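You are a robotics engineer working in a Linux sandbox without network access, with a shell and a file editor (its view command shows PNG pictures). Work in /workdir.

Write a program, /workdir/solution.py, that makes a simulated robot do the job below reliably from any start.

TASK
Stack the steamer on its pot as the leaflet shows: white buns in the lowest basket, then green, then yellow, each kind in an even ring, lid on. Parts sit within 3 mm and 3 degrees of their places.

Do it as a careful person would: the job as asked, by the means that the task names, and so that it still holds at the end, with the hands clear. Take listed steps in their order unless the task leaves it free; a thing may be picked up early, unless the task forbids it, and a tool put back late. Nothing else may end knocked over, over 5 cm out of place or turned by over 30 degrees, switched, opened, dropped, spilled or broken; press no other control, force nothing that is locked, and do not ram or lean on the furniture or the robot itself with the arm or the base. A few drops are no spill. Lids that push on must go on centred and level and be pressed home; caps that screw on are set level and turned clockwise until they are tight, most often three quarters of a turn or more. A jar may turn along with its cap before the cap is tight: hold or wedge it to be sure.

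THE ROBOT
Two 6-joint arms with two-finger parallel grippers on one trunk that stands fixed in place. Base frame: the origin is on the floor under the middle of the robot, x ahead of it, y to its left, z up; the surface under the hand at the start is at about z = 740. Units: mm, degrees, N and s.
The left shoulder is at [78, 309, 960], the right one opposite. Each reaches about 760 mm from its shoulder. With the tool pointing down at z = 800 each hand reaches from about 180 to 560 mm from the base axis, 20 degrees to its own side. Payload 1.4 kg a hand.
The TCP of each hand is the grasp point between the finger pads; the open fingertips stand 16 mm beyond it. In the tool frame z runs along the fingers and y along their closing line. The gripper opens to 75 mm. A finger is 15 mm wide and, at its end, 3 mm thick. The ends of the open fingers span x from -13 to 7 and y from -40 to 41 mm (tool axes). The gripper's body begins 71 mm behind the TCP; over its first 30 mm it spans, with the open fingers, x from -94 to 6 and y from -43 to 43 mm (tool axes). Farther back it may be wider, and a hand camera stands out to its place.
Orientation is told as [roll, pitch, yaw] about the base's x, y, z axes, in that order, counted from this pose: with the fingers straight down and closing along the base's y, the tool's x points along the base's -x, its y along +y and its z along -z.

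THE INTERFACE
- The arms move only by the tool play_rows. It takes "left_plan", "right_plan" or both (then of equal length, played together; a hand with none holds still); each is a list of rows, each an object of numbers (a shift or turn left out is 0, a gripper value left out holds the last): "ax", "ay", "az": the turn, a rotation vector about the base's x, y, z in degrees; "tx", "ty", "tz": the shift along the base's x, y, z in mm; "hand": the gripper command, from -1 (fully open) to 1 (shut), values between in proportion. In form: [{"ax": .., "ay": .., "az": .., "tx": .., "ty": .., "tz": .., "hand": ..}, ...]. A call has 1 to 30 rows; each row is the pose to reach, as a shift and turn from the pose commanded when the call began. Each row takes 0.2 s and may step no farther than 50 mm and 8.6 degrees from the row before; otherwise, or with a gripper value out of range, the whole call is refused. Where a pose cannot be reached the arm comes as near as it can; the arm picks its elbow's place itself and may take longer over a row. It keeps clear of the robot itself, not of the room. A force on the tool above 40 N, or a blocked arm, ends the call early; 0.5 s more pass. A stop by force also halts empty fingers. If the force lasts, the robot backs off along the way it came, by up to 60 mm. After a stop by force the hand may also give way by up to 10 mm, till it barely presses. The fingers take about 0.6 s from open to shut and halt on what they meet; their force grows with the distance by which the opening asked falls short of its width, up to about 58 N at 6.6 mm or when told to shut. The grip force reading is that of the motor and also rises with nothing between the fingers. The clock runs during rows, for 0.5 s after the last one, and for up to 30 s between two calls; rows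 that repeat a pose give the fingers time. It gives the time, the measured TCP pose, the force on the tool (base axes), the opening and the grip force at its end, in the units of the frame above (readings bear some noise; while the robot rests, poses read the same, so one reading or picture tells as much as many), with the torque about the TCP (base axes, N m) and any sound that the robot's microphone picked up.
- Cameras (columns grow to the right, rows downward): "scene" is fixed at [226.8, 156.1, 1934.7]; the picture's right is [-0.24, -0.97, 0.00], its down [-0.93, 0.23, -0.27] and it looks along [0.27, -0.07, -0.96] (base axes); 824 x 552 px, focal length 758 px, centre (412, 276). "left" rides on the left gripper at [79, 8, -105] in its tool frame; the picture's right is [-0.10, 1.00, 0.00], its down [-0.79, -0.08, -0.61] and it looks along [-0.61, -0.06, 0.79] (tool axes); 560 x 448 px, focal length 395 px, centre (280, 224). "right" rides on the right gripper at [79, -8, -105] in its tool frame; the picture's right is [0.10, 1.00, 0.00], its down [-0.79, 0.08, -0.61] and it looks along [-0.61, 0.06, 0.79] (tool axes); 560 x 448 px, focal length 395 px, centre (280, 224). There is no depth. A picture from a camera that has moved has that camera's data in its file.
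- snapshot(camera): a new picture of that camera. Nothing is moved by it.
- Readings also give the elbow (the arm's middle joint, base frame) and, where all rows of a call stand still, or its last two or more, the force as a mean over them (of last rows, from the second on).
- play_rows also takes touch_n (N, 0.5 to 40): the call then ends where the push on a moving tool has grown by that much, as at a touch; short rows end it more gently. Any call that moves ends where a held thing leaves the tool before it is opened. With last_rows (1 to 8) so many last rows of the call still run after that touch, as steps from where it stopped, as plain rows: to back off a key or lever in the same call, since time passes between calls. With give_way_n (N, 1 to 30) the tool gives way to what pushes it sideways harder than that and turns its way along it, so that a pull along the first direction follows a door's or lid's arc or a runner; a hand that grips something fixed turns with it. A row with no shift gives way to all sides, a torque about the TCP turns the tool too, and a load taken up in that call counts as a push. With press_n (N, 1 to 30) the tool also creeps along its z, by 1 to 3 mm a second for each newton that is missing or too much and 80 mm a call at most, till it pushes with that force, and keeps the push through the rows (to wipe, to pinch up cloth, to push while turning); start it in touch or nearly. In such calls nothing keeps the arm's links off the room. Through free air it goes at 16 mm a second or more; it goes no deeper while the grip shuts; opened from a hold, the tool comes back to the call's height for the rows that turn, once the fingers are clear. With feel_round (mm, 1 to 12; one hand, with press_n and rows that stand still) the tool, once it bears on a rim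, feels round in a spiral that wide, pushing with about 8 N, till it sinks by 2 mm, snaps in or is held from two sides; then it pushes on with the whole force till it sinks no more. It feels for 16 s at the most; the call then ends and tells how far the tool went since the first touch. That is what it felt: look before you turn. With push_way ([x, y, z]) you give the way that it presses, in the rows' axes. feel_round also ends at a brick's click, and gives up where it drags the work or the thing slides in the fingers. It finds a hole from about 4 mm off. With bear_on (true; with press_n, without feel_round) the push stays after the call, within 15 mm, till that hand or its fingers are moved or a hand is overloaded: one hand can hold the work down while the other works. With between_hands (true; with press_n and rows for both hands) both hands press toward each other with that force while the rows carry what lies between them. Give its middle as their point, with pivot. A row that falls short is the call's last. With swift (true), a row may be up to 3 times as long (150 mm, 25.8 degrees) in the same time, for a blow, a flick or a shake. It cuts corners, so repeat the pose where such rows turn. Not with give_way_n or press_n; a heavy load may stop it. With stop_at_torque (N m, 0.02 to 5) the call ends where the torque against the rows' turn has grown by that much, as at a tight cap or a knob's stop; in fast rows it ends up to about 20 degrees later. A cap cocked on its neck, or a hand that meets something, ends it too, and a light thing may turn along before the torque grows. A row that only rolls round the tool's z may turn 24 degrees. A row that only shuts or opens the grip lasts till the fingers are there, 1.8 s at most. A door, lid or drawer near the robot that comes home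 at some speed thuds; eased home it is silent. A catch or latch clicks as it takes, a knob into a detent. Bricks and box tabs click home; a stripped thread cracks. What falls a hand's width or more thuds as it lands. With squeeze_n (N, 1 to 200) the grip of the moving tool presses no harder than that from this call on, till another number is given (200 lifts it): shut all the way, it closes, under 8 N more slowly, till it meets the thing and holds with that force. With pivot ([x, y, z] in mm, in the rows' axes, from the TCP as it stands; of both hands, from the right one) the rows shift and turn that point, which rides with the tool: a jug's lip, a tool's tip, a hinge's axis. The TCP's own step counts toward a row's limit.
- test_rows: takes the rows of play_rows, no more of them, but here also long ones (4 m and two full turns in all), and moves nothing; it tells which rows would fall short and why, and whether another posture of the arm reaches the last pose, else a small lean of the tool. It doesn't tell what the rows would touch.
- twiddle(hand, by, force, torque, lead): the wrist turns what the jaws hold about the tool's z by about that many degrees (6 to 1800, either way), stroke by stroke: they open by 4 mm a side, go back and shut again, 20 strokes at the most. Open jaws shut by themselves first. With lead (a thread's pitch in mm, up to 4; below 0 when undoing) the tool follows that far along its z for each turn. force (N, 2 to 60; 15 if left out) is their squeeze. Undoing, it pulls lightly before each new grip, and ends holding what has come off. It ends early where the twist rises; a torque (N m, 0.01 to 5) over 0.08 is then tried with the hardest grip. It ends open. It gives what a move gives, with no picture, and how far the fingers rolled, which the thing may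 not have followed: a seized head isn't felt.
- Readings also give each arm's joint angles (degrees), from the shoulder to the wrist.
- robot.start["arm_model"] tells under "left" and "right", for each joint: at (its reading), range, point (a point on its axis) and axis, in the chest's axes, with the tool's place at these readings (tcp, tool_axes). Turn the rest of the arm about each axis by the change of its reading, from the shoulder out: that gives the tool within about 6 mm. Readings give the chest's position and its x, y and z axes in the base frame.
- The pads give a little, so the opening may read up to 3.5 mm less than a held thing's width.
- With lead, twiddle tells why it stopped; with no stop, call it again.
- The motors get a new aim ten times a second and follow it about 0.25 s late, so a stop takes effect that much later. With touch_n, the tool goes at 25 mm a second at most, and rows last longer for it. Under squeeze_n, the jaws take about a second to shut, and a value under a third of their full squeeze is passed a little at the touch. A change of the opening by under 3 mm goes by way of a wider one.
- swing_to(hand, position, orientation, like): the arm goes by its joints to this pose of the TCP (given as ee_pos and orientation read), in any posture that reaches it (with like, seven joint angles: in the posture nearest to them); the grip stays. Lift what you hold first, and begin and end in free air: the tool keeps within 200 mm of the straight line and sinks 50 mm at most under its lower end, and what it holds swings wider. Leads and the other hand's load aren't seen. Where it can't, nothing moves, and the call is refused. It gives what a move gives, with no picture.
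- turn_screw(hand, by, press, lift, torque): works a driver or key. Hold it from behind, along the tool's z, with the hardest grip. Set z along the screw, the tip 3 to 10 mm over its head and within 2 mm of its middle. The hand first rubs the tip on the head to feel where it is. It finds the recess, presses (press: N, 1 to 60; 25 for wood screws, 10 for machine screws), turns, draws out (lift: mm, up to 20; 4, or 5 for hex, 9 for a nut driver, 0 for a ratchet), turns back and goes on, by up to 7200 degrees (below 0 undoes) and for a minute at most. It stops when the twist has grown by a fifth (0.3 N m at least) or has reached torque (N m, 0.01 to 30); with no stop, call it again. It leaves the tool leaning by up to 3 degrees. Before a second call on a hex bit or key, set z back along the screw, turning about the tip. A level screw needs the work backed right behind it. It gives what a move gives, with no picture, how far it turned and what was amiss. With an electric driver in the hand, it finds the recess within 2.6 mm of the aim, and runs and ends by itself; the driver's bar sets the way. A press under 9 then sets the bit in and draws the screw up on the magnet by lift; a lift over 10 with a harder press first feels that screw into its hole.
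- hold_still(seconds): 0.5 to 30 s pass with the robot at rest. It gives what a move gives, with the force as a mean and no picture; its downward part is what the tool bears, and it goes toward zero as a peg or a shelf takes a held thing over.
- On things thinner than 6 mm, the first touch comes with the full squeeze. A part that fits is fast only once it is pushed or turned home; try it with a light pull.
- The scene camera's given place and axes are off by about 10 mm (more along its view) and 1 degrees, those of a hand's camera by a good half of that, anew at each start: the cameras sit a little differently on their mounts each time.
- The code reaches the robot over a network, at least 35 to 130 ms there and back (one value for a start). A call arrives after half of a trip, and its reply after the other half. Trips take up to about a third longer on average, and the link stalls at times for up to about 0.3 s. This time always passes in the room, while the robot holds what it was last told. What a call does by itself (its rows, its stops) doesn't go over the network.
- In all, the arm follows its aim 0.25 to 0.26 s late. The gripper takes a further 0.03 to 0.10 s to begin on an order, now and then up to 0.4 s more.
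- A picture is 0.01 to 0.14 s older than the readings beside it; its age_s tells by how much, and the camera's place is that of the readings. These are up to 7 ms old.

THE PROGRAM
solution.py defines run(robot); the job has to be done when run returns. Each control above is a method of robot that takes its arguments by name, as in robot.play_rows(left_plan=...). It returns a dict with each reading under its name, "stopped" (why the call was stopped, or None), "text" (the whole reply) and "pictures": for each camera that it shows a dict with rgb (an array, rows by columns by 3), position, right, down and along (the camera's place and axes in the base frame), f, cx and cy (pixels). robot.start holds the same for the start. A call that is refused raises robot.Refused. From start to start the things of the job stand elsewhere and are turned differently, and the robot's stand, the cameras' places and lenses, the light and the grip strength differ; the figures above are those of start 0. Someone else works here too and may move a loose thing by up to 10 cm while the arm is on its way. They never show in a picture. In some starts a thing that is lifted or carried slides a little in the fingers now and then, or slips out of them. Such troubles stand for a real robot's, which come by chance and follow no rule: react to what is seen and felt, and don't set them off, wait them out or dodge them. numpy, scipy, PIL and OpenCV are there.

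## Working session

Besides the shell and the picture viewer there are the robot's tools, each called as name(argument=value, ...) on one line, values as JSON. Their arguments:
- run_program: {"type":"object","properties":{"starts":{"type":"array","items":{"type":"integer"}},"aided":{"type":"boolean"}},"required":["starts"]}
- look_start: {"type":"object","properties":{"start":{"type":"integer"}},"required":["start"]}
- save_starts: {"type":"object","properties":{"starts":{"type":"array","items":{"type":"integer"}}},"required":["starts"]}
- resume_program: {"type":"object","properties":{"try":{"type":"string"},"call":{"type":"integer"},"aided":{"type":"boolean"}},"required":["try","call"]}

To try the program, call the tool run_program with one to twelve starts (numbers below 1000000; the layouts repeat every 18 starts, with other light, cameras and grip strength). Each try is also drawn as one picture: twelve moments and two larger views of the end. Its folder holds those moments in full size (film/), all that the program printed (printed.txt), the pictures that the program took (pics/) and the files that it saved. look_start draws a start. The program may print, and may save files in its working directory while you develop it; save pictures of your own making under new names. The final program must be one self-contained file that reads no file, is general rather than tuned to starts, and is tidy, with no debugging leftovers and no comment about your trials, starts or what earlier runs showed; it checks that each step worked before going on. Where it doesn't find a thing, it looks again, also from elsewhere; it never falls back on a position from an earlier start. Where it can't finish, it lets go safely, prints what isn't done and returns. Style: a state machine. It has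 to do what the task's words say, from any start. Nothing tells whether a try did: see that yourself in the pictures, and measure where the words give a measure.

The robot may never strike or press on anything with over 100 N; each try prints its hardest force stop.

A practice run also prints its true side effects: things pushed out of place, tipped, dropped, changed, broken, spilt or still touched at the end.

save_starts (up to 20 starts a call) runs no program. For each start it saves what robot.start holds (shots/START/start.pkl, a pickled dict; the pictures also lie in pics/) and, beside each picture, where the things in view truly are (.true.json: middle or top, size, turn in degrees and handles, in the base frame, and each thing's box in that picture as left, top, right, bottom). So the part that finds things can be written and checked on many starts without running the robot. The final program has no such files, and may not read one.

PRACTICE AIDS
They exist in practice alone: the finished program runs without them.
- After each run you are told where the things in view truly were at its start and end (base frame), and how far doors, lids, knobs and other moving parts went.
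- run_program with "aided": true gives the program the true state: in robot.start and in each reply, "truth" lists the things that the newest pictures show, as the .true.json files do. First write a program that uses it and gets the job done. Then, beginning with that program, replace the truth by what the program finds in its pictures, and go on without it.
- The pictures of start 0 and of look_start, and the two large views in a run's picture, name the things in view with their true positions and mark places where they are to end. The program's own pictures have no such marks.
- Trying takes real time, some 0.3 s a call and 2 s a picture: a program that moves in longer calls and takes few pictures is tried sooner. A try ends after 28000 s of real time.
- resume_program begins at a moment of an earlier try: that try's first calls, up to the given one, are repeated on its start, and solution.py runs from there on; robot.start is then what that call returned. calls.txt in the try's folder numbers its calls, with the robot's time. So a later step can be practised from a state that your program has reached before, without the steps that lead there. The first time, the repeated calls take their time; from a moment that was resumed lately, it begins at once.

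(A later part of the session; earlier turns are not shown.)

```bash
cd /workdir; cat dev/src/h_job.py
```

```text
# ---------------------------------------------------------------- the job

SURVEY = ((-22, 210, 1000, -3), (-22, 370, 990, 22), (24, 300, 1000, 10), (24, 380, 990, 27), PARKING)
REACH = 760.0
# A place is first held to the narrower tolerance, and to the wider one after some tries.
BUN_TOLERANCE, CENTRE_TOLERANCE, YAW_TOLERANCE = (1.9, 2.5), (1.5, 2.4), (1.4, 2.4)
# The room asked for round the hand's generous hull, less and less till a grip is found.
CLEARANCES = (2.5, 1.0, -0.5, -3.0)
MOST_SETBACKS, MOST_DEAD_ENDS, MOST_TAKES = 25, 4, 75


def widened(tolerance, retries):
    return np.interp(retries, (0, 3), tolerance)


class Goal:
    """Where a part is to go: a place that follows the stack, or a fixed one on the table."""

    def __init__(self, kind, offset, base=None, yaw=None):
        self.kind, self.offset, self.base, self.turned = kind, np.array(offset, float), base, yaw

    @property
    def middle(self):
        return self.offset if self.base is None else self.base.middle + about(2, self.base.yaw) @ self.offset

    @property
    def yaw(self):
        return None if self.turned is None else self.base.yaw + self.turned


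class Job:
    """The state machine. Each state is a method that returns the next one."""

    def __init__(self, robot):
        self.world, self.refusal = World(), robot.Refused
        self.hands = {name: Hand(robot, name, self.world.belief) for name in HANDS}
        for name, other in (HANDS, HANDS[::-1]):
            self.hands[name].make_room_for(self.hands[other])
        self.hand = self.hands["left"]
        self.thing = self.goal = self.grip = self.yaw = self.last_view = self.lost_at = self.last_trouble = None
        self.setbacks, self.dead_ends, self.takes, self.seat_retries = 0, 0, 0, 0
        self.sought, self.replaced, self.least_clearance = [], [], 0.0
        self.inspected, self.stack_sighted, self.stack_lost = False, False, False
        # Makes up for a part's last miss, as (x, y, heading) in the frame of the stack's top part.
        self.aim_off = np.zeros(3)

    def run(self):
        state = self.survey
        while state:
            dbg('STATE', state.__name__)  #DBG
            try:
                state = state()
            except (Trouble, self.refusal, ValueError, cv2.error) as trouble:
                dbg('TROUBLE', trouble, '' if isinstance(trouble, Trouble) else __import__('traceback').format_exc())  #DBG
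                self.setbacks, self.last_trouble = self.setbacks + 1, trouble
                state = self.recover if self.setbacks <= MOST_SETBACKS + 3 else self.give_up

    # -- moving and looking

    def use(self, name):
        """Makes a hand the working one, with the other out of its way."""
        if self.hand.name != name:
            self.park()
            self.hand = self.hands[name]

    def park(self):
        self.travel(self.hand.parking)

    def try_travel(self, options):
        """Moves to the first of some readings to which there is a clear way; returns whether there is one."""
        for angles in options:
            path = route(self.world, self.hand, angles)
            if path is not None:
                if not self.hand.follow(path):
                    self.hand.back_off(path)
                    raise Trouble("the arm was stopped on its way")
                return True
        return False

    def travel(self, *options):
        if not self.try_travel(options):
            raise Trouble("no clear way for the arm")

    def travel_to(self, position, axes):
        self.travel(self.hand.model.solve(position, axes)[0])

    def view(self):
        """A picture of the working hand, in which what it holds is measured and masked."""
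        view = self.last_view = self.hand.view()
        dbg_view(self, view)  #DBG
        if self.hand.hold:
            if not self.hand.holds():
                raise Trouble("the part slipped out")
            self.hand.see_hold(view)
        return view

    def look(self, wide=False, inside=False, lost=()):
        """Takes a picture with the working hand; returns the things that it shows."""
        hand, world, view = self.hand, self.world, self.view()
        seen = world.see(hand, view, wide, lost)
        if inside and 0 < world.layers <= len(LAYERS) and world.top in seen:
            seen += world.see_inside(hand, view, LAYERS[world.layers - 1][0], lost)
        dbg_seen(self, view, seen)  #DBG
        return seen

    def look_at(self, point, distance, slant, way=np.zeros(3), **options):
        self.travel(*viewpoints(self.world, self.hand, point, distance, slant, way))
        return self.look(**options)

    def lower(self, position, axes, stages, **tolerances):
        """Comes down in stages, correcting the way at each, and settles; returns how far off the tool is."""
        for height in stages:
            if not self.hand.slide(position + height * UP, axes) or self.hand.lag() > 16:
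                return self.hand.pose[0] - position
        return self.hand.settle(position, axes, **tolerances)

    def between_fingers(self, bun):
        """Where a bun stands that the open fingers have come down round."""
        view = self.view()
        fit = track_bun(view, bun.kind, bun.middle, bun.axis)
        shift = (fit.origin - bun.middle) * [1, 1, 0]
        dbg('  between', (fit.origin - bun.middle).round(1), round(fit.support, 2), round(fit.seen, 2), has_colour(view, bun.kind, fit, True))  #DBG
        if fit.support < 0.6 or fit.seen < 0.35 or not has_colour(view, bun.kind, fit, True):
            return bun.middle
        return bun.middle + shift * 8 / max(np.linalg.norm(shift), 8)

    def placing(self, shift, tilt=np.eye(3)):
        """The tool's pose at which the held part is at its goal, but for a shift and a tilt about its base."""
        hold, goal = self.hand.hold, self.goal
        yaw = self.yaw if goal.yaw is None else self.yaw + wrap(goal.yaw - self.yaw, 180) + self.aim_off[2]
        shift = shift + (height_of_middle(hold.kind, hold.tip) - MIDDLES[hold.kind]) * UP
        if goal.base:
            shift = shift + about(2, goal.base.yaw) @ np.r_[self.aim_off[:2], 0]
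        axes = tilt @ about(2, yaw) @ hold.axes.T
        if hold.kind in ("white", "green"):
            # A round bun creeps a little toward the fingertips as it is let go.
            shift = shift + 0.55 * unit(axes[:, 0] * [1, 1, 0])
        return goal.middle + shift + MIDDLES[hold.kind] * (tilt @ UP - UP) - axes @ hold.middle, axes

    # -- what is to be done next

    def slots(self, share=0.5):
        """The places of the top basket's buns, that share of the way from its own frame to the pot's."""
        top = self.world.top
        kind, count, radius = LAYERS[self.world.layers - 1]
        x, y, turned = share * self.world.pot_in_top
        far = turned - 180 * round(top.yaw / 180)
        return [Goal(kind, radius * heading(far + 360 * k / count) + [x, y, BUN_MIDDLE - BASKET_DEPTH], top)
                for k in range(count)]

    def next_goal(self):
        """The first place that is not filled yet and the things that may fill it."""
        world = self.world
        if world.layers:
            slots = self.slots()
            buns = world.of_kind(slots[0].kind)
            ends = np.array([[slot.middle for slot in self.slots(share)] for share in (0, 1)])
            misses = np.reshape([bun.apart(ends).max(0) for bun in buns], (-1, len(slots)))
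            retries = [sum(np.linalg.norm(slot.offset - offset) < 9 for offset in self.replaced) for slot in slots]
            filling = misses < widened(BUN_TOLERANCE, retries)
            filling[[bun.doubted or bun.tipped for bun in buns]] = False
            astray = [bun for bun, fills in zip(buns, filling) if not fills.any()]
            inside = [bun for bun in astray if world.in_stack(bun.middle)]
            empty = [slot for slot, filled in zip(slots, filling.T) if not filled.any()]
            if inside and empty:
                return min(empty, key=lambda slot: inside[0].apart(slot.middle)), inside[:1]
            if empty:
                shoulder = self.hands["left"].kinematics.base
                return min(empty, key=lambda slot: np.linalg.norm(slot.middle - shoulder)), astray
        kind = "basket" if world.layers < len(LAYERS) else "lid"
        offset = np.r_[np.clip(world.pot_in_top[:2], -0.8, 0.8), MIDDLES[kind] - FOOT]
        goal = Goal(kind, offset, world.top, 0.75 * world.pot_in_top[2])
        return goal, [thing for thing in world.of_kind(kind) if world.in_stack(thing.middle)] or world.of_kind(kind)

    def free_places(self, kind, near, without=None):
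        """Places on the table or a tray with room for a part, the best for the left hand first."""
        world, radius = self.world, 17 if kind in OUTLINES else BASKET_RIM[1]
        spots = world.CELLS[::4, ::4].reshape(-1, 3)
        reach = np.linalg.norm((spots - self.hands["left"].kinematics.base)[:, :2], axis=1)
        room = np.min([other.apart(spots) - (17 if other.kind in OUTLINES else 110 if other is world.top else 72)
                       for other in world.things if other is not without], axis=0) - radius
        cost = abs(reach - 430) / 50 + np.linalg.norm(spots - near, axis=1) / 300 - np.minimum(room, 65) / 20
        cost += np.maximum(PLATE_FRONT + 100 + radius - spots[:, 0], 0) / 20
        places, free = [], (room > 12) & (world.by_leaflet(spots + [radius + 20, 0, 0]) == 0)
        for spot in spots[free][np.argsort(cost[free])][:500]:
            if len(places) < 14 and all(np.hypot(*(spot - other)[:2]) > 30 for other in places):
                if world.bare(spot, radius):
                    places.append(np.r_[spot[:2], world.surface(spot)[0] + MIDDLES[kind]])
        return places

    def nearest_hands(self, thing):
        return sorted(self.hands.values(), key=lambda hand: thing.apart(hand.kinematics.base))

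    def direct(self, thing, goal, least):
        """The left hand, a grip with which it can bring a thing to its goal, and that goal."""
        grip = plan_grip(self.world, self.hands["left"], thing, thing.middle, goal.middle, goal.yaw, least, thing.axis)
        return grip and ("left", grip, goal)

    def relay(self, thing, goal, least):
        """A hand, a grip and a free place from where the left hand can take the thing on."""
        for place, hand in product(self.free_places(thing.kind, thing.middle, thing), self.nearest_hands(thing)):
            grip = plan_grip(self.world, hand, thing, thing.middle, place, None, least, thing.axis)
            if grip and plan_grip(self.world, self.hands["left"], thing, place, goal.middle, goal.yaw, least, UP):
                return hand.name, grip, Goal(thing.kind, place)
        return None

    def righting(self, thing, least):
        """A hand, a grip and a free place to set a bun down at, turned as far toward upright as the hand can."""
        places = self.free_places(thing.kind, thing.middle, thing)[:3]
        amounts = [*np.arange(min(np.degrees(np.arccos(thing.axis[2])), 96), 29, -8), 0]
        for amount, place, hand in product(amounts, places, self.nearest_hands(thing)):
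            upright = turn(amount * unit(np.cross(UP, thing.axis) + 1e-9)) @ UP
            grip = plan_grip(self.world, hand, thing, thing.middle, place, None, least, upright)
            if grip:
                return hand.name, grip, Goal(thing.kind, place)
        return None

    # -- states

    def survey(self):
        """Looks over the table with both hands."""
        world, views = self.world, []
        for name in reversed(HANDS):
            self.hand = self.hands[name]
            self.park()
        for name, side in zip(HANDS, (-1, 1)):
            self.use(name)
            for swing, *rest in SURVEY if name == "left" else SURVEY[::-1]:
                self.travel(self.hand.posture(side * swing, *rest))
                view = self.hand.view(calibrating=True)
                dbg_view(self, view)  #DBG
                seen = world.see(self.hand, view, wide=True)
                dbg_seen(self, view, seen)  #DBG
                views.append((self.hand, self.hand.angles, view))
        for hand, angles, view in views:
            view.position, view.axes = hand.camera(angles)
        world.map_surfaces([view for _, _, view in views])
        for thing in world.things:
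            thing.doubted = thing.kind in OUTLINES and thing.sightings < 2
            if thing.kind != "pot":
                thing.stands_at(*world.surface(thing.middle))
        dbg_world(self)  #DBG
        return self.choose

    def measure_pot(self):
        """Takes the pot's place and the line of its handles from near by."""
        self.use("left")
        pot = self.world.of_kind("pot")[0]
        pot.plain_headings = 0
        for slant, enough in ((28, 2), (36, 2), (20, 2), (44, 1)):
            self.look_at(pot.middle - 45 * heading(wrap(pot.yaw, 180)), 240, slant, wide=slant == 20)
            if pot.plain_headings >= enough:
                self.world.top = pot
                dbg_hook(self)  #DBG
                return self.choose
        self.world.forget(pot)
        raise Trouble("the pot and its handles do not show")

    def choose(self):
        """Picks the next part, the hand and the grip."""
        world, left = self.world, self.hands["left"]
        if self.setbacks > MOST_SETBACKS or self.dead_ends > MOST_DEAD_ENDS or self.takes > MOST_TAKES:
            return self.give_up
        if self.stack_lost:
            return self.find_stack
        if set(world.missing()) - set(self.sought):
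            return self.search
        if world.top is None and world.of_kind("pot"):
            return self.measure_pot
        if world.top and world.top.kind == "lid":
            return self.finish
        goal, things = self.next_goal() if world.top else (None, [])
        things.sort(key=lambda thing: thing.apart(left.kinematics.base) * (-1 if thing.kind in OUTLINES else 1))
        for self.thing in things:
            if self.thing.doubted and not world.in_stack(self.thing.middle):
                return self.examine
        sound = [thing for thing in things if not (thing.doubted or thing.tipped)]
        for least in CLEARANCES:
            options = chain(((thing, self.direct(thing, goal, least)) for thing in sound),
                            ((thing, self.relay(thing, goal, least)) for thing in sound[::-1]
                             if least < 0 or not world.in_stack(thing.middle)),
                            ((thing, self.righting(thing, least)) for thing in things if thing not in sound))
            for thing, plan in options:
                if plan:
                    self.least_clearance = min(least - 1, -1.5)
                    if least < 2: dbg('  TIER', least)  #DBG
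                    return self._chosen(thing, *plan)
        world.forget(*things)
        self.sought, self.dead_ends = [], self.dead_ends + 1
        raise Trouble("the next part is not found or cannot be gripped")
< truncated lines 293-317 >
...ack(planned)) and not self.inspected:
            return self.inspect
        body = hand.body(hand.model.solve(thing.middle + offset, axes)[0], hand.width)
        if (world.clearance(*body, thing, berth=berth_at(world, planned)) < self.least_clearance
                or thing.apart(planned) > 6 or (kind in RIMS and abs(wrap(thing.yaw - planned_yaw, 180)) > 3)):
            thing.failed_grips.clear()
            return self.choose
        return self.take

    def inspect(self):
        """Looks from farther off for a part that did not show from just above it."""
        world, thing, expected = self.world, self.thing, self.thing.middle
        self.hand.grip(75)
        options = dict(wide=thing.kind in RIMS, inside=world.in_stack(expected), lost=[thing.kind])
        if not any(thing in self.look_at(expected, *stance, **options) for stance in ((280, 25), (330, 42))):
            world.forget(thing)
            self.lost_at = expected
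            raise Trouble("the part was not where it had been seen")
        if thing.apart(expected) > 6 or thing.doubted:
            thing.failed_grips.clear()
            return self.choose
        self.inspected = True
        return self.approach

    def take(self):
        """Lowers the fingers round the part, grips it and lifts it."""
        hand, world, thing, (offset, axes, upright) = self.hand, self.world, self.thing, self.grip
        kind, middle, tolerances = thing.kind, thing.middle, dict(across=1.0, up=1.5, tries=8)
        error = self.lower(middle + offset, axes, ((hand.pose[0] - middle - offset)[2] / 2, 8), **tolerances)
        dbg_pose(self, 'before grip', error.round(1))  #DBG
        if kind in OUTLINES and (self.inspected or axes[2, 2] > -0.7) and abs(error).max() < 3.2:
            thing.middle = self.between_fingers(thing)
            if thing.apart(middle) > 1.5:
                error = hand.settle(thing.middle + offset, axes, **tolerances)
                dbg_pose(self, 'before grip again', error.round(1))  #DBG
        if abs(error).max() > 3.2:
            raise Trouble("the hand does not get to the part")
        hand.grip(0, squeeze_n=SQUEEZE[kind])
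        hand.take_hold(thing, upright)
        dbg_pose(self, 'gripped')  #DBG
        world.forget(thing)
        position, axes = hand.pose
        hand.slide(position + rise_at(world, kind, middle) * UP, axes)
        self.stack_sighted = False
        if not hand.holds():
            raise Trouble("the part is not in the hand")
        if kind in RIMS:
            self.view()
        return self.sight_stack if kind in RIMS and self.goal.base else self.carry

    def examine(self):
        """Looks at a doubted bun from two sides, to tell whether it is there and how it lies."""
        world, thing, views = self.world, self.thing, []
        self.use("left" if thing.apart(self.hands["left"].kinematics.base) < 560 else self.nearest_hands(thing)[0].name)
        self.hand.grip(75)
        outward = bearing(thing.middle - self.hand.kinematics.base)
        for side, distance, slant in ((-60, 210, 45), (60, 210, 45), (0, 210, 45), (0, 300, 20)):
            if (len(views) < 2 and self.try_travel(viewpoints(world, self.hand, thing.middle, distance, slant,
                                                              heading(outward + side)))
                    and thing in self.look(lost=[thing.kind])):
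                views.append(self.last_view)
        if not views:
            world.forget(thing)
            raise Trouble("a bun was not where it had been seen")
        z, spread = world.surface(thing.middle)
        thing.axis, thing.doubted = bun_axis(views, thing.kind, thing.middle, z), False
        world.belief.loosen(thing.indices[:3], 4.0)
        thing.stands_at(z, spread)
        return self.choose

    def over_goal(self):
        """Settles how the held part is to be turned; returns the tool's pose above its place."""
        self.yaw = plan_set_down(self.world, self.hand, self.goal.middle, self.goal.yaw)
        if self.yaw is None:
            raise Trouble("the part cannot be set down as it is held")
        return self.placing(rise_at(self.world, self.goal.kind, self.goal.middle) * UP)

    def sight_stack(self):
        """Looks past the held part at the top of the stack, from near its place or else from farther off."""
        for up in (0, 100):
            if (self.try_travel(peeps(self.world, self.hand, self.last_view, *self.over_goal(), up))
                    and self.world.top in self.look(wide=up > 0, inside=up > 0)):
                self.stack_sighted = True
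                return self.carry
        self.stack_lost = True
        raise Trouble("the stack is not in its place")

    def find_stack(self):
        """Looks for the top of the stack with an empty hand."""
        top = self.world.top
        self.use("left")
        self.hand.grip(75)
        for distance, slant in ((260, 15), (340, 25), (400, 35)):
            if top in self.look_at(top.middle, distance, slant, wide=True, inside=True):
                self.stack_lost = False
                return self.choose
        raise Trouble("the stack does not show")

    def carry(self):
        """Brings the held part over its place and looks at both."""
        goal = self.goal
        self.travel_to(*self.over_goal())
        seen = self.look()
        if goal.base and not (goal.base in seen or self.stack_sighted):
            return self.sight_stack
        return self.seat if goal.base and goal.kind in RIMS else self.set_down

    def set_down(self):
        """Lowers the held part till it nearly stands."""
        hold, goal = self.hand.hold, self.goal
        rise = rise_at(self.world, goal.kind, goal.middle)
        error = self.lower(*self.placing(1.0 * UP), (rise / 2, 8), point=hold.middle, across=0.6, up=0.9, tries=10)
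        dbg_pose(self, 'set down', error.round(1))  #DBG
        if error[2] < (12 if hold.held_up else 4):
            return self.release
        if goal.base:
            self.stack_lost = True
        else:
            hold.held_up = True
            self.world.blocked.append(goal.middle)
        self.hand.slide(*self.placing(rise * UP))
        raise Trouble("the part does not get down to its place")

    def seat(self):
        """Dips one side of a part's foot into the rim below, moves it home and levels it."""
        hand, hold = self.hand, self.hand.hold
        # Moves across the arm's reach keep their height best.
        away = unit((self.goal.middle - self.placing(0)[0]) * [1, 1, 0] if hold.kind == "basket"
                    else np.cross(self.goal.middle - hand.kinematics.base, UP))

        def dipped(tilt, forward, gap):
            lift = BASKET_RIM[1] * np.sin(np.radians(tilt)) + gap
            return self.placing(forward * away + lift * UP, turn(tilt * np.cross(UP, away)))

        for beyond in (0.0, 1.5, 3.0):
            position, foot = self.placing(0)[0], hold.middle - MIDDLES[hold.kind] * hold.axes[:, 2]
            hand.settle(*dipped(6, -3.5, FOOT + 2), point=foot, across=0.7, up=1.5, tries=4)
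            dbg_pose(self, 'above seat')  #DBG
            # The joints' friction carries the foot on as the levelling begins.
            for stage in ((6, -3.5, 0), (6, beyond - 0.8, 0), (3, beyond - 1.5, 0)):
                hand.slide(*dipped(*stage))
            for _ in range(3):
                hand.slide(*dipped(0, beyond, -1.5))
                high = hand.pose[0][2] - position[2]
                if high < 1.5 or hand.lag() > 7:
                    break
            dbg_pose(self, 'pressed', (hand.pose[0] - position).round(1))  #DBG
            if high < 2.5:
                error = hand.settle(*self.placing(2 * UP), point=foot, across=0.45, up=1.2, tries=5)
                dbg_pose(self, 'seated', error.round(1))  #DBG
                return self.release
            hand.slide(*dipped(0, 0, FOOT + 10))
            self.view()
        raise Trouble("the part does not sink into the rim")

    def release(self):
        """Opens the fingers a little and draws them up."""
        hand, world, goal, hold = self.hand, self.world, self.goal, self.hand.hold
        position, axes = hand.pose
        hand.grip(OPEN_TO_LEAVE[goal.kind])
        dbg_pose(self, 'released')  #DBG
        hand.hold = None
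        self.thing = world.add(goal.kind, position + axes @ hold.middle)
        self.thing.suppose(position + axes @ hold.middle, bearing(axes @ hold.axes[:, 0]))
        self.thing.doubted = hold.doubted
        if goal.kind in OUTLINES or not goal.base:
            self.thing.stands_at(*world.surface(goal.middle))
        hand.slide(position + 12 * UP, axes, 6)
        hand.slide(position + rise_at(world, goal.kind, goal.middle) * UP, axes)
        if goal.base is None:
            return self.choose
        return self.check_buns if goal.kind in OUTLINES else self.check_seat

    def check_buns(self):
        """Looks into the top basket till every bun in it has shown."""
        world = self.world
        self.hand.grip(75)
        unseen = [bun for bun in world.of_kind(self.goal.kind) if world.in_stack(bun.middle)]
        for bun in unseen:
            world.belief.loosen(bun.indices[:2], 1.0)
        for distance, slant in ((240, 18), (280, 6), (260, 26)):
            seen = self.look_at(world.top.middle - 30 * UP, distance, slant, wide=slant < 10, inside=True)
            dbg('CHECK', self.goal.kind, [(t.middle - min((s.middle for s in self.slots()), key=t.apart)).round(1).tolist() for t in seen if t.kind == self.goal.kind and world.in_stack(t.middle)])  #DBG
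            unseen = [bun for bun in unseen if bun not in seen]
            if not unseen:
                return self.choose
        dbg('UNSEEN', [b.middle.round(1) for b in unseen])  #DBG
        world.forget(*unseen)
        raise Trouble("a bun does not show in the basket")

    def check_seat(self):
        """Looks whether the part just put on the stack lies level, and centred on the pot and in line with it."""
        world, thing, goal, below = self.world, self.thing, self.goal, self.world.top
        self.hand.grip(75)
        way = heading(wrap(below.yaw, 180))
        handle = thing.middle * [1, 1, 0] - 95 * way + (TABLE_Z + POT_HEIGHT - POT_HANDLE_DROP) * UP
        found = None
        for distance, slant in ((245, 15), (280, 12), (320, 14)):
            if thing in self.look_at((2 * thing.middle + handle) / 3, distance, slant, way, wide=distance > 300):
                found = world.see_pot(self.last_view, thing)
                if found is not None and thing.plain_headings:
                    break
        pot = world.expected_pot(thing)
        dbg('  pot', thing.kind, world.layers, 'expected', pot.round(1), 'found', None if found is None else found.round(1), 'yaw', round(thing.yaw, 1))  #DBG
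        if found is not None:
            pot += 0.85 * (found - pot)
        pot[2] = wrap(pot[2] - thing.yaw, 180)
        dbg('CHECK', goal.kind, thing.plain_headings, (thing.middle - goal.middle).round(1), 'pot', pot.round(1), found is not None, thing.axis.round(3))  #DBG
        if not (thing.plain_headings and thing.axis[2] == 1 and abs(thing.middle[2] - goal.middle[2]) < 2.5
                and thing.apart(goal.middle) < 5):
            raise Trouble("the part does not sit in the rim")
        if (abs(pot[2]) > widened(YAW_TOLERANCE, self.seat_retries)
                or np.hypot(*pot[:2]) > widened(CENTRE_TOLERANCE, self.seat_retries)):
            self.aim_off = np.clip(self.aim_off + 0.6 * pot @ about(2, below.yaw), -1.5, 1.5)
            self.seat_retries += 1
            raise Trouble("the part does not sit true on the stack")
        self.replaced, self.seat_retries = [], 0
        world.pile_on(thing, pot)
        return self.choose

    def search(self):
        """Looks for missing parts: in the stack, and then over the table, from where one was lost."""
        world = self.world
        spots = world.CELLS[::10, ::10].reshape(-1, 3)
        away = np.stack([np.linalg.norm((spots - self.hands[name].kinematics.base)[:, :2], axis=1) for name in HANDS])
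        left_over = (away.min(0) < REACH) & (spots[:, 0] > 170) & (abs(spots[:, 1]) < ROOM_SIDE)
        if world.layers:
            self.use("left")
            self.hand.grip(75)
            self.look_at(world.top.middle - 30 * UP, 260, 15, wide=True, inside=True, lost=world.missing())
        near = self.hand.pose[0] if self.lost_at is None else self.lost_at
        while world.missing() and left_over.any():
            other_hand = away[HANDS.index(self.hand.name)] > 600
            index = np.argmin(np.linalg.norm(spots - near, axis=1) + 150 * other_hand + 9999 * ~left_over)
            self.use(HANDS[np.argmin(away[:, index])] if other_hand[index] else self.hand.name)
            self.hand.grip(75)
            if self.try_travel(viewpoints(world, self.hand, spots[index], 340, 15)):
                self.look(wide=any(kind in RIMS for kind in world.missing()), lost=world.missing())
                left_over &= ~world.shows(self.last_view, spots)
            left_over &= np.linalg.norm(spots - spots[index], axis=1) > 60
        self.sought, self.lost_at = world.missing(), None
        return self.choose

    def recover(self):
        """Lifts the hand clear after a setback and has it put aside what it still holds."""
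        hand, world = self.hand, self.world
        position, axes = hand.pose
        hand.slide(position + 15 * UP, axes)
        dbg_after(self)  #DBG
        if hand.hold and not hand.holds():
            hand.hold, self.lost_at = None, position
        if not hand.hold:
            return self.choose
        for place in self.free_places(hand.hold.kind, position):
            if plan_set_down(world, hand, place, None) is not None:
                self.goal = Goal(hand.hold.kind, place)
                return self.carry
        return self.give_up

    def give_up(self):
        """Lets go of what is held on whatever lies under it, and tells what is left to do."""
        hand, world = self.hand, self.world
        with suppress(Trouble, self.refusal):
            position, axes = hand.pose
            if hand.hold:
                lowest = (position + hand.hold.points() @ axes.T)[:, 2].min()
                hand.slide(position + (TABLE_Z - lowest) * UP, axes, 5, touch_n=8)
                hand.grip(OPEN_TO_TAKE[hand.hold.kind])
                hand.hold = None
                hand.slide(hand.pose[0] + 50 * UP, axes)
            self.park()
        steps = [step for kind, _, _ in LAYERS for step in (f"the basket for the {kind} buns", f"the {kind} buns")]
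        done = max(2 * world.layers - 1, 0)
        print(f"Not done: {', '.join(steps[done:] + ['the lid'])}. Last trouble: {self.last_trouble}.")
        return None

    def finish(self):
        self.park()
        print("The steamer is stacked and filled.")
        return None


def run(robot):
    robot = dbg_robot(robot)  #DBG
    Job(robot).run()
```

```bash
cd /workdir; cat dev/src/e_hand.py; cat dev/src/a_head.py; cat dev/src/z_dev.py
```

```text
# ---------------------------------------------------------------- the hands

class Trouble(Exception):
    """A step did not go as planned."""


def finger_points(width):
    """Points on the outside of both fingers, in the tool's frame."""
    z = np.array([16, 11, 5, -2, -9, -15, -21, -27, -33, -39, -46, -58.0])
    near = np.interp(-z, [-16, 11, 46, 58], [2.6, 7.5, 21.5, 24])
    far = np.interp(-z, [-16, 29, 35, 45], [-8, -47.5, -57.5, -81])
    rows = [np.c_[6 + share * (far - 6), width / 2 + near + share * (1.2 - 0.45 * near), z]
            for share in (0, 0.33, 0.66, 1)]
    half = np.vstack(rows + [np.c_[far, np.full(len(z), width / 2), z][:8]])
    return np.vstack([half, half * [1, -1, 1]])


def rim_points(radius, height, count=24):
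    return radius * heading(np.arange(count) * 360.0 / count) + height * UP


def silhouette(kind):
    """Points whose hull is a part, about its middle."""
    if kind in OUTLINES:
        return np.vstack([rim_points(radius, height - BUN_MIDDLE, 12) for radius, height in OUTLINES[kind][::2]])
    points = np.vstack([rim_points(BASKET_RIM[1], height) for height in (0, FOOT - MIDDLES[kind])]
                       + [rim_points(BASKET_RIM[0], -MIDDLES[kind])])
    return np.vstack([points, rim_points(24, LID_HEIGHT - LID_EDGE, 8)]) if kind == "lid" else points


class Hold:
    """A part in a hand: its middle and the axes that are to be level when it is set down, in the tool's frame.

    A tipped bun may not come quite upright with these; tip is its own axis among them.
    """

    def __init__(self, kind, middle, axes, tip, doubted):
        self.kind, self.middle, self.axes, self.tip, self.doubted = kind, middle, axes, tip, doubted
        self.cov, self.held_up = np.diag([1.1, 0.5, 1.1]) ** 2, False

    def points(self):
        return self.middle + silhouette(self.kind) @ (self.axes @ tilt_to(self.tip)).T

    def measure(self, view):
        """Updates the hold from a view posed in the tool's frame; returns whether the part showed."""
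        return self._measure_bun(view) if self.kind in OUTLINES else self._measure_round(view)

    def _measure_bun(self, view):
        fit = find_held_bun(view, self.kind, self.middle, self.axes @ self.tip)
        dbg('  hold', self.kind, self.middle.round(1), 'fit', fit.origin.round(1), round(fit.support, 2), round(fit.seen, 2))  #DBG
        if fit.support < 0.55 or fit.seen < 0.25:
            return False
        sight, change = fit.origin - view.position, fit.origin - self.middle
        noise = (np.linalg.inv(fit.information[:3, :3] + 1e-3 * np.eye(3)) + np.outer(sight, sight) * 0.025 ** 2
                 + 0.3 * np.eye(3))
        if change @ np.linalg.solve(self.cov + noise, change) > 9:
            self.cov = self.cov + np.diag([25.0, 0.5, 25.0])
        gain = self.cov @ np.linalg.inv(self.cov + noise)
        self.middle, self.cov = self.middle + gain @ change, self.cov - gain @ self.cov + 0.1 * np.eye(3)
        return True

    def _measure_round(self, view):
        fit = find_held(view, self.kind, self.middle, self.axes[:, 2])
        dbg('  hold', self.kind, self.middle.round(1), 'fit', fit.origin.round(1), 'tilt', np.degrees(fit.axis - self.axes[:, 2]).round(1), round(fit.support, 2), round(fit.seen, 2))  #DBG
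        if fit.support < 0.66:
            return False
        level = tilt_to(fit.axis)
        yaw, before = YAW_FINDERS[self.kind](view, fit), bearing(self.axes[:, 0] @ level)
        dbg('  hold yaw', None if yaw is None else round(wrap(yaw - before, 180), 1))  #DBG
        self.middle = fit.origin
        self.axes = level @ about(2, before + (0 if yaw is None else wrap(yaw - before, 180)))
        return True


class Hand:
    """One arm with its gripper and its camera."""

    def __init__(self, robot, name, belief):
        start = robot.start
        self.robot, self.name, self.hold = robot, name, None
        self.greys, self.solids, self.unreached = [], [], []
        self.kinematics = Kinematics(start["arm_model"][name], np.array(start["chest position"]))
        self._note(start)
        self.commanded = self.read
        self.model = ArmModel(self.kinematics, belief, self.angles)
        view = View(start["pictures"][name])
        self.given_mount = (view.position - self.read[0]) @ self.read[1], self.read[1].T @ view.axes
        self.mount, self.mount_support = self.given_mount, 0.0
        self.calibrate(start["pictures"][name])

    def _note(self, reply):
        orientation = Rotation.from_euler("xyz", reply[self.name + "_orientation"], degrees=True)
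        self.read = np.array(reply[self.name + "_ee_pos"]), orientation.as_matrix() @ TOOL_DOWN
        self.width = reply[self.name + "_gripper_width"]

    @property
    def angles(self):
        return self.kinematics.angles(*self.read)[0]

    @property
    def pose(self):
        return self.model.tool(self.angles)

    @property
    def parking(self):
        swing, *rest = PARKING
        return self.posture(np.sign(self.kinematics.base[1]) * swing, *rest)

    def posture(self, swing, radius, z, lean):
        position = self.kinematics.base * [1, 1, 0] + radius * heading(swing) + z * UP
        return self.kinematics.angles(position, tool_axes(swing, lean))[0]

    def make_room_for(self, other):
        """Notes the solids that stand for both arms' bases and for the other arm where it parks."""
        links = other.kinematics.chain(other.parking)[0]
        self.solids = [(hand.kinematics.base, -99, 75, 1030, 0) for hand in (self, other)]
        self.solids += [(links[index], -99, radius, 1400, 0) for index, radius in ((1, 65), (2, 70), (4, 95))]

    def calibrate(self, picture):
        """Learns the table's grey and, from the fingers, how the camera sits."""
        view = View(picture)
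        self.greys.append(view.grey)
        if self.mount_support < 0.9:
            view.position, view.axes = self.given_mount
            position, axes, support = fit_mount(view, self.width)
            if support > max(self.mount_support, 0.5):
                self.mount, self.mount_support = (position, axes), support

    def view(self, calibrating=False):
        """A new picture, with the hand masked out."""
        picture = self.robot.snapshot(camera=self.name)["pictures"][self.name]
        if calibrating:
            self.calibrate(picture)
        view = View(picture, np.median(self.greys, axis=0))
        axes = view.axes @ self.given_mount[1].T
        self.read = view.position - axes @ self.given_mount[0], axes
        self.model.arrive(self.angles)
        view.position, view.axes = self.mount
        view.hide(*hand_hulls(self.width))
        self.aim(view)
        return view

    def camera(self, angles, errors=None):
        position, axes = self.model.tool(angles, errors)
        return position + axes @ self.mount[0], axes @ self.mount[1]

    def aim(self, view):
        view.position, view.axes = self.camera(self.angles)

    def take_hold(self, thing, upright):
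        """Notes how a thing lies in the fingers that have just shut on it, and what is to be upright of it."""
        position, axes = self.pose
        middle = (thing.middle - position) @ axes
        own = axes.T @ tilt_to(upright) @ about(2, thing.yaw)
        middle[1] = {"basket": np.sign(middle[1]) * (BASKET_RIM[1] - 3.2),
                     "lid": (LID_EDGE - LID_BAR) * own[1, 2]}.get(thing.kind, 6 * own[1, 2])
        self.hold = Hold(thing.kind, middle, own, thing.axis @ axes @ own, thing.doubted or thing.tipped)

    def holds(self):
        return self.width > (20 if self.hold.kind in OUTLINES else 1.5)

    def see_hold(self, view):
        """Measures the held part in a view and masks it out; returns whether it showed."""
        view.position, view.axes = self.mount
        shown = self.hold.measure(view)
        view.hide(self.hold.points())
        self.aim(view)
        return shown

    def body(self, angles, widths, hold=None):
        """Balls that cover the hand at these openings, the forearm and a held part, with the robot's solids."""
        balls = [(x, y, -86, 16) for x in (-9, -44, -79) for y in (-34, 0, 34)]
        balls += [(*corner, 3) for corner in product((-94, 6), (-43, 43), (-71, -101))]
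        balls += [(-44, 0, -125, 40), (-44, 0, -166, 48)]
        position, axes = self.given_mount
        camera = position + axes @ [0, 2, -13]
        balls += [(*camera, 12.5)] + [(*camera + axes @ corner, 3) for corner in product((-8.5, 8.5), repeat=3)]
        balls += [(*camera + share * ([-44, 0, -140] - camera), 7) for share in (0.16, 0.27, 0.38, 0.49)]
        points = np.vstack([finger_points(width) for width in np.ravel(widths)] + ([hold.points()] if hold else []))
        balls = np.vstack([np.pad(points, ((0, 0), (0, 1))), balls])
        links, axes = self.model.links(angles)
        _, elbow, end, wrist, tcp = np.moveaxis(links, -2, 0)
        motor = 40 * np.cross(unit(wrist - end), heading(angles[..., 0] + 90))
        arm = np.stack([end, end + 0.3 * (elbow - end), end + 0.6 * (elbow - end), wrist + motor,
                        (wrist + end) / 2 + motor], -2)
        points = tcp[..., None, :] + balls[:, :3] @ np.swapaxes(axes, -1, -2)
        return np.concatenate([points, arm], -2), np.r_[balls[:, 3], 52, 45, 45, 46, 46], self.solids

    def play(self, positions, axes, **options):
        """Plays poses as the arm reads them and lets it come to rest; returns False where the call was cut short."""
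        rests = int(np.interp(self.kinematics.angles(positions[-1], axes[-1])[0][2], (30, 70), (3, 1)))
        positions, axes = (np.concatenate([poses, poses[[-1] * rests]]) for poses in (positions, axes))
        for first in range(0, len(positions), 30):
            part = slice(first, first + 30)
            shifts = np.c_[positions[part] - self.commanded[0], rotvec_of(axes[part] @ self.commanded[1].T)]
            rows = [dict(zip(("tx", "ty", "tz", "ax", "ay", "az"), row)) for row in shifts.tolist()]
            reply = self.robot.play_rows(**{self.name + "_plan": rows}, **options)
            self._note(reply)
            self.commanded = positions[part][-1], axes[part][-1]
            if reply["stopped"] or "out of reach" in reply["text"]:
                dbg('CUT', self.name, reply["stopped"], [l for l in reply["text"].splitlines() if 'reach' in l], self.lag())  #DBG
                self.commanded = self.read
                return False
            if self.lag() > 25 or "leant on" in reply["text"]:
                dbg('CUT lag', self.lag(), "leant on" in reply["text"])  #DBG
                return False
        return True

    def lag(self):
        return np.linalg.norm(self.commanded[0] - self.read[0])

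    def follow(self, path):
        """Moves along a list of joint readings, gently at both ends."""
        points, axes = self.kinematics.chain(path)
        turns = np.linalg.norm(rotvec_of(axes[1:] @ np.swapaxes(axes[:-1], 1, 2)), axis=1)
        steps = np.max([np.linalg.norm(np.diff(points[:, -1], axis=0), axis=1) / 36, turns / 7.5,
                        abs(np.diff(path[:, 2])) / np.interp(path[1:, 2], (15, 60), (3, 7))], axis=0)
        length = np.r_[0, np.cumsum(steps + 1e-6)]
        speeds = np.ones(int(length[-1]) + 3)
        speeds[[0, 1, -2, -1]] *= 0.4, 0.8, 0.7, 0.3
        marks = np.cumsum(speeds) / speeds.sum() * length[-1]
        points, axes = self.kinematics.chain(np.stack([np.interp(marks, length, joint) for joint in path.T], -1))
        if not self.play(points[:, -1], axes):
            return False
        # In free air the tool trails its command only by the joints' friction.
        lag, twist = self.commanded[0] - self.read[0], rotvec_of(self.commanded[1] @ self.read[1].T)
        self.commanded = self.read[0] + np.clip(lag, -8, 8), turn(np.clip(twist, -2, 2)) @ self.read[1]
        return True

    def back_off(self, path):
        """Goes some way back along a path on which the arm was stopped."""
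        reached = np.argmin(abs(path - self.angles).sum(1))
        self.unreached.append(path[-1])
        self.follow(np.vstack([self.kinematics.angles(*self.commanded)[0], path[:reached + 1][::-1][:15]]))

    def slide(self, position, axes, step=15.0, gain=1.0, **options):
        """Moves the tool straight by what separates it from a true pose, as far as the arm reaches."""
        points, goal = self.kinematics.chain(self.model.solve(position, axes)[0])
        shift, twist = gain * (points[-1] - self.read[0]), gain * rotvec_of(goal @ self.read[1].T)
        # With the elbow nearly straight, a command that reaches too far or too short throws the tool up or down.
        spare = max(self.kinematics.angles(points[-1], goal)[1], 1.0)
        short = self.kinematics.angles(self.commanded[0] + shift, turn(twist) @ self.commanded[1])[1] - spare
        leeway = 0.3 * max(spare - 5, 0)
        shift += (short - np.clip(short, -leeway, leeway)) * unit(points[2] - points[0])

        def poses(shares):
            return self.commanded[0] + shares[:, None] * shift, turn(shares[:, None] * twist) @ self.commanded[1]

        shares = np.linspace(0, 1, 41)
        share = shares[self.kinematics.reaches(*poses(shares))].max(initial=0)
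        if share < 1: dbg('  SHORT', share)  #DBG
        count = int(share * max(np.linalg.norm(shift) / step, np.linalg.norm(twist) / 4)) + 1
        played = share > 0 and self.play(*poses(share * np.arange(1, count + 1) / count), **options)
        dbg('  slide', np.round(shift, 1), np.round(twist, 1), 'err', np.round(self.pose[0] - position, 1), 'lag', np.round(self.commanded[0] - self.read[0], 1))  #DBG
        return played

    def settle(self, position, axes, across=0.6, up=1.0, tries=6, point=np.zeros(3)):
        """Corrects the arm's friction till a point of the tool is in place; returns what is left."""
        for attempt in range(tries):
            free = self.slide(position, axes, gain=0.7 if attempt else 1.0)
            now = self.pose
            error = now[0] + now[1] @ point - position - axes @ point
            if (np.hypot(*error[:2]) < across and abs(error[2]) < up) or self.lag() > 12 or not free:
                break
        return error

    def grip(self, width, **options):
        row = {"hand": float(np.clip(1 - width / 37.5, -1, 1))}
        self._note(self.robot.play_rows(**{self.name + "_plan": [row]}, **options))
"""Stacks a bamboo steamer on its pot and fills it as its leaflet shows.

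The arms' readings are some degrees off, so every picture of a known part
refines a model of each arm's error, and every grasp and set-down is aimed
from a picture taken just before it. Units: mm, degrees, N.
"""
from contextlib import suppress
from copy import copy
from itertools import chain, islice, product

import cv2
import numpy as np
from scipy.spatial.transform import Rotation

UP = np.array([0.0, 0.0, 1.0])
TOOL_DOWN = np.diag([-1.0, 1.0, -1.0])
HANDS = ("left", "right")

# The parts. Outlines are (radius, height) pairs.
TABLE_Z = 740.0
TRAY_FLOOR = 4.0
POT_HEIGHT, POT_RIM = 75.0, (63.5, 81.0)
BASKET_HEIGHT, BASKET_RIM = 54.0, (64.0, 70.0)
BUN_OUTLINE = np.array([(11.1, 0), (13.8, 1.5), (15.6, 4), (16.6, 7), (16.8, 10), (16.1, 13.5),
                        (14.5, 17), (11.9, 20.6), (8.6, 23.8), (3.3, 28.7)], float)
DUMPLING_OUTLINE = np.array([(13, 0), (14.5, 2), (15.4, 7), (15.4, 25), (3, 30)], float)
OUTLINES = {"white": BUN_OUTLINE, "green": BUN_OUTLINE, "yellow": DUMPLING_OUTLINE}
BUN_MIDDLE, FILLING_RADIUS = 13.0, 11.5
TIPPED_TILTS = {"white": (54.0, 99.0, 134.0), "green": (54.0, 99.0, 134.0), "yellow": (92.0, 158.0)}
TRAY_SIDE, TRAY_HEIGHT = 300.0, 12.0
FOOT, BASKET_DEPTH, BEVEL = 7.0, 43.0, 0.8
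LID_EDGE, LID_BAR, LID_HEIGHT = 24.0, 45.5, 51.0
WEAVE_DEPTH, WEAVE_PERIOD, WEAVE_ANGLE = 2.0, 25.75, 45.0
POT_HANDLE_DROP, POT_HANDLE_TUBE = 17.2, 4.2
POT_HANDLE = dict(start=80.0, reach=107.8, half=27.9, corner=14.2)
WAISTS = {"white": 10.0, "green": 10.0, "yellow": 15.0}
RIMS = {"pot": POT_RIM, "basket": BASKET_RIM, "lid": BASKET_RIM}
MIDDLES = {"pot": POT_HEIGHT, "basket": BASKET_HEIGHT, "lid": LID_EDGE, **dict.fromkeys(OUTLINES, BUN_MIDDLE)}

# The leaflet: each basket's kind of bun, their number and their ring's radius.
LAYERS = (("white", 5, 38.2), ("green", 5, 38.2), ("yellow", 4, 34.8))

# The robot. A finger's edge is (x, thickness, z) in the tool's frame.
FINGER_EDGE = np.array([(6.1, 21.5, -45.8), (5.7, 7.5, -11.2), (6.0, 2.4, 16.1), (4.8, 0, 16),
                        (-7.9, 0, 15.8), (-45, 1.6, -29.1)])
PADS = np.array([-2.0, 0.0, 7.0])
LINK_MASSES = (1.2, 1.0, 0.5, 0.9)
ELBOW_RANGE = (6.0, 140.0)
PARKING = (36.0, 220.0, 1000.0, -3.0)
TRUNK_FRONT, TRUNK_SIDE, ROOM_SIDE = 70.0, 170.0, 660.0
PLATE_FRONT, PLATE_SIDE, PLATE_TOP, PLATE_BOTTOM = 165.0, 445.0, 858.0, 818.0


# ---------------------------------------------------------------- geometry

def turn(rotvec):
    """Matrix of a rotation vector in degrees."""
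    return Rotation.from_rotvec(rotvec, degrees=True).as_matrix()


def about(axis, degrees):
    """Matrices of turns about the x, y or z axis."""
    a = np.radians(degrees)
    i, j = (axis + 1) % 3, (axis + 2) % 3
    matrix = np.zeros(np.shape(a) + (3, 3))
    matrix[..., axis, axis] = 1
    matrix[..., i, i] = matrix[..., j, j] = np.cos(a)
    matrix[..., j, i], matrix[..., i, j] = np.sin(a), -np.sin(a)
    return matrix


def apply(matrices, vectors):
    return (matrices @ np.asarray(vectors)[..., None])[..., 0]


def rotvec_of(matrix):
    return Rotation.from_matrix(matrix).as_rotvec(degrees=True)


def tool_axes(yaw, lean, roll=0.0):
    """Tool orientation whose fingers lean from the vertical toward the heading yaw."""
    return about(2, yaw) @ about(1, -lean) @ about(0, roll) @ TOOL_DOWN


def tilt_to(axis):
    """The least turn that takes the vertical to an axis."""
    across = np.cross(UP, axis)
    return turn(np.degrees(np.arctan2(np.linalg.norm(across), axis[2])) * unit(across + 1e-12))


def unit(v):
    return v / np.linalg.norm(v, axis=-1, keepdims=True)


def heading(degrees):
    a = np.radians(degrees)
    return np.stack([np.cos(a), np.sin(a), np.zeros_like(a)], -1)


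def bearing(v):
    return float(np.degrees(np.arctan2(v[1], v[0])))


def wrap(angle, period=360.0):
    return (angle + period / 2) % period - period / 2


def ramp(x, low, high):
    return np.clip((x - low) / (high - low), 0.0, 1.0)



# ---- development only
import pickle as _pickle, time as _time
_LOG = open('debug.txt', 'w'); _CALLS = [0, 0.0, None]; _N = [0]
_NM = {'white': 'pork bun', 'green': 'spinach bun', 'yellow': 'open dumpling', 'pot': 'steamer pot', 'basket': 'bamboo basket', 'lid': 'bamboo lid'}
def dbg(*a):
    print('[%d %.0f %.0f]' % (_CALLS[0], _CALLS[1], _time.process_time()), *a, file=_LOG, flush=True)
def tool_text(axes):
    z, y, x = Rotation.from_matrix(axes @ TOOL_DOWN).as_euler('ZYX', degrees=True)
    return '(%.0f %.0f %.0f)' % (z, -y, x)
class _Robot:
    def __init__(s, r): s.r = r; s.start = r.start; s.Refused = r.Refused; s.f = open('calls.pkl', 'wb'); _pickle.dump(('start', {}, _plain(r.start)), s.f)
    def __getattr__(s, n):
        def call(**k):
            o = getattr(s.r, n)(**k); _CALLS[0] += 1; _CALLS[1] = o.get('t', _CALLS[1]); _CALLS[2] = o.get('truth', _CALLS[2])
            if 't' in o: _CALLS[3:] = [o]
            if o.get('sound') or 'ound' in o.get('text', ''): dbg('SOUND', [l for l in o['text'].splitlines() if 'ound' in l])
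            _pickle.dump((n, k, _plain(o)), s.f); s.f.flush(); return o
        return call
def _plain(o):
    o = dict(o)
    if 'pictures' in o: o['pictures'] = {c: {k: v for k, v in p.items() if k != 'rgb'} for c, p in o['pictures'].items()}
    return o
def dbg_robot(r): return _Robot(r)
_VIEWS = open('views.pkl', 'wb')
def dbg_view(job, view):
    h = job.hand; _N[0] += 1
    _pickle.dump(dict(call=_CALLS[0], hand=h.name, f=view.f, position=view.position, axes=view.axes, grey=view.grey, width=h.width, angles=h.angles, pose=h.pose, mount=h.mount,
        hold=h.hold and dict(h.hold.__dict__), things=[(t.kind, t.middle, t.yaw, t.axis, t is job.world.top) for t in job.world.things], truth=_CALLS[2]), _VIEWS); _VIEWS.flush()
    job._before = h.pose
def dbg_seen(job, view, seen):
    p, R = job.hand.pose
    dbg(' look', job.hand.name, p.round(0), tool_text(R), 'jump', (p - job._before[0]).round(1), rotvec_of(R @ job._before[1].T).round(1), ''.join(t.kind[0] for t in seen))
    if _CALLS[2]:
        E = []
        for t in seen:
            c = [np.r_[x['centre'][:2], x['foot_top_z'][0] + MIDDLES[t.kind], x['yaw']] for x in _CALLS[2] if x['name'] == _NM[t.kind]]
            if c:
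                c = min(c, key=lambda c: np.linalg.norm(c[:3] - t.middle))
                if np.linalg.norm(c[:3] - t.middle) < 40 and job.world.in_stack(t.middle): E.append((t.kind[0], c.tolist(), (t.middle - c[:3]).round(1).tolist()) + ((round(float(wrap(t.yaw - c[3] - 90, 180)), 1),) if t.kind not in OUTLINES else ()))
        if E: dbg('   truth', *E)
def dbg_pose(job, tag, *more):
    h = job.hand; p, R = h.pose; o = _CALLS[3]
    dbg('  ' + tag, p.round(1), tool_text(R), 'w', h.width, o[h.name + '_gripper_force'], 'F', o[h.name + '_wrist_force'], 'lag', (h.commanded[0] - h.read[0]).round(1), *more, *([('held', (p + R @ h.hold.middle).round(1).tolist())] if h.hold else []))
def dbg_world(job):
    for t in job.world.things: dbg('  thing', t.kind, t.middle.round(1), round(t.yaw, 1))
    dbg('  trays', [(c.round(0).tolist(), round(bearing(m[:, 0]))) for c, m in job.world.trays])
    for h in job.hands.values(): dbg('  errors', h.name, job.world.belief.mean[h.model.indices].round(1).tolist(), h.mount[0].round(1), h.mount_support)
    _pickle.dump(dict(mean=job.world.belief.mean, cov=job.world.belief.cov, things=[(t.kind, t.indices) for t in job.world.things], trays=job.world.trays, table=job.world.table, mounts={n: h.mount for n, h in job.hands.items()}), open('world.pkl', 'wb'))
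def dbg_hook(job): pass
def dbg_after(job): pass
```

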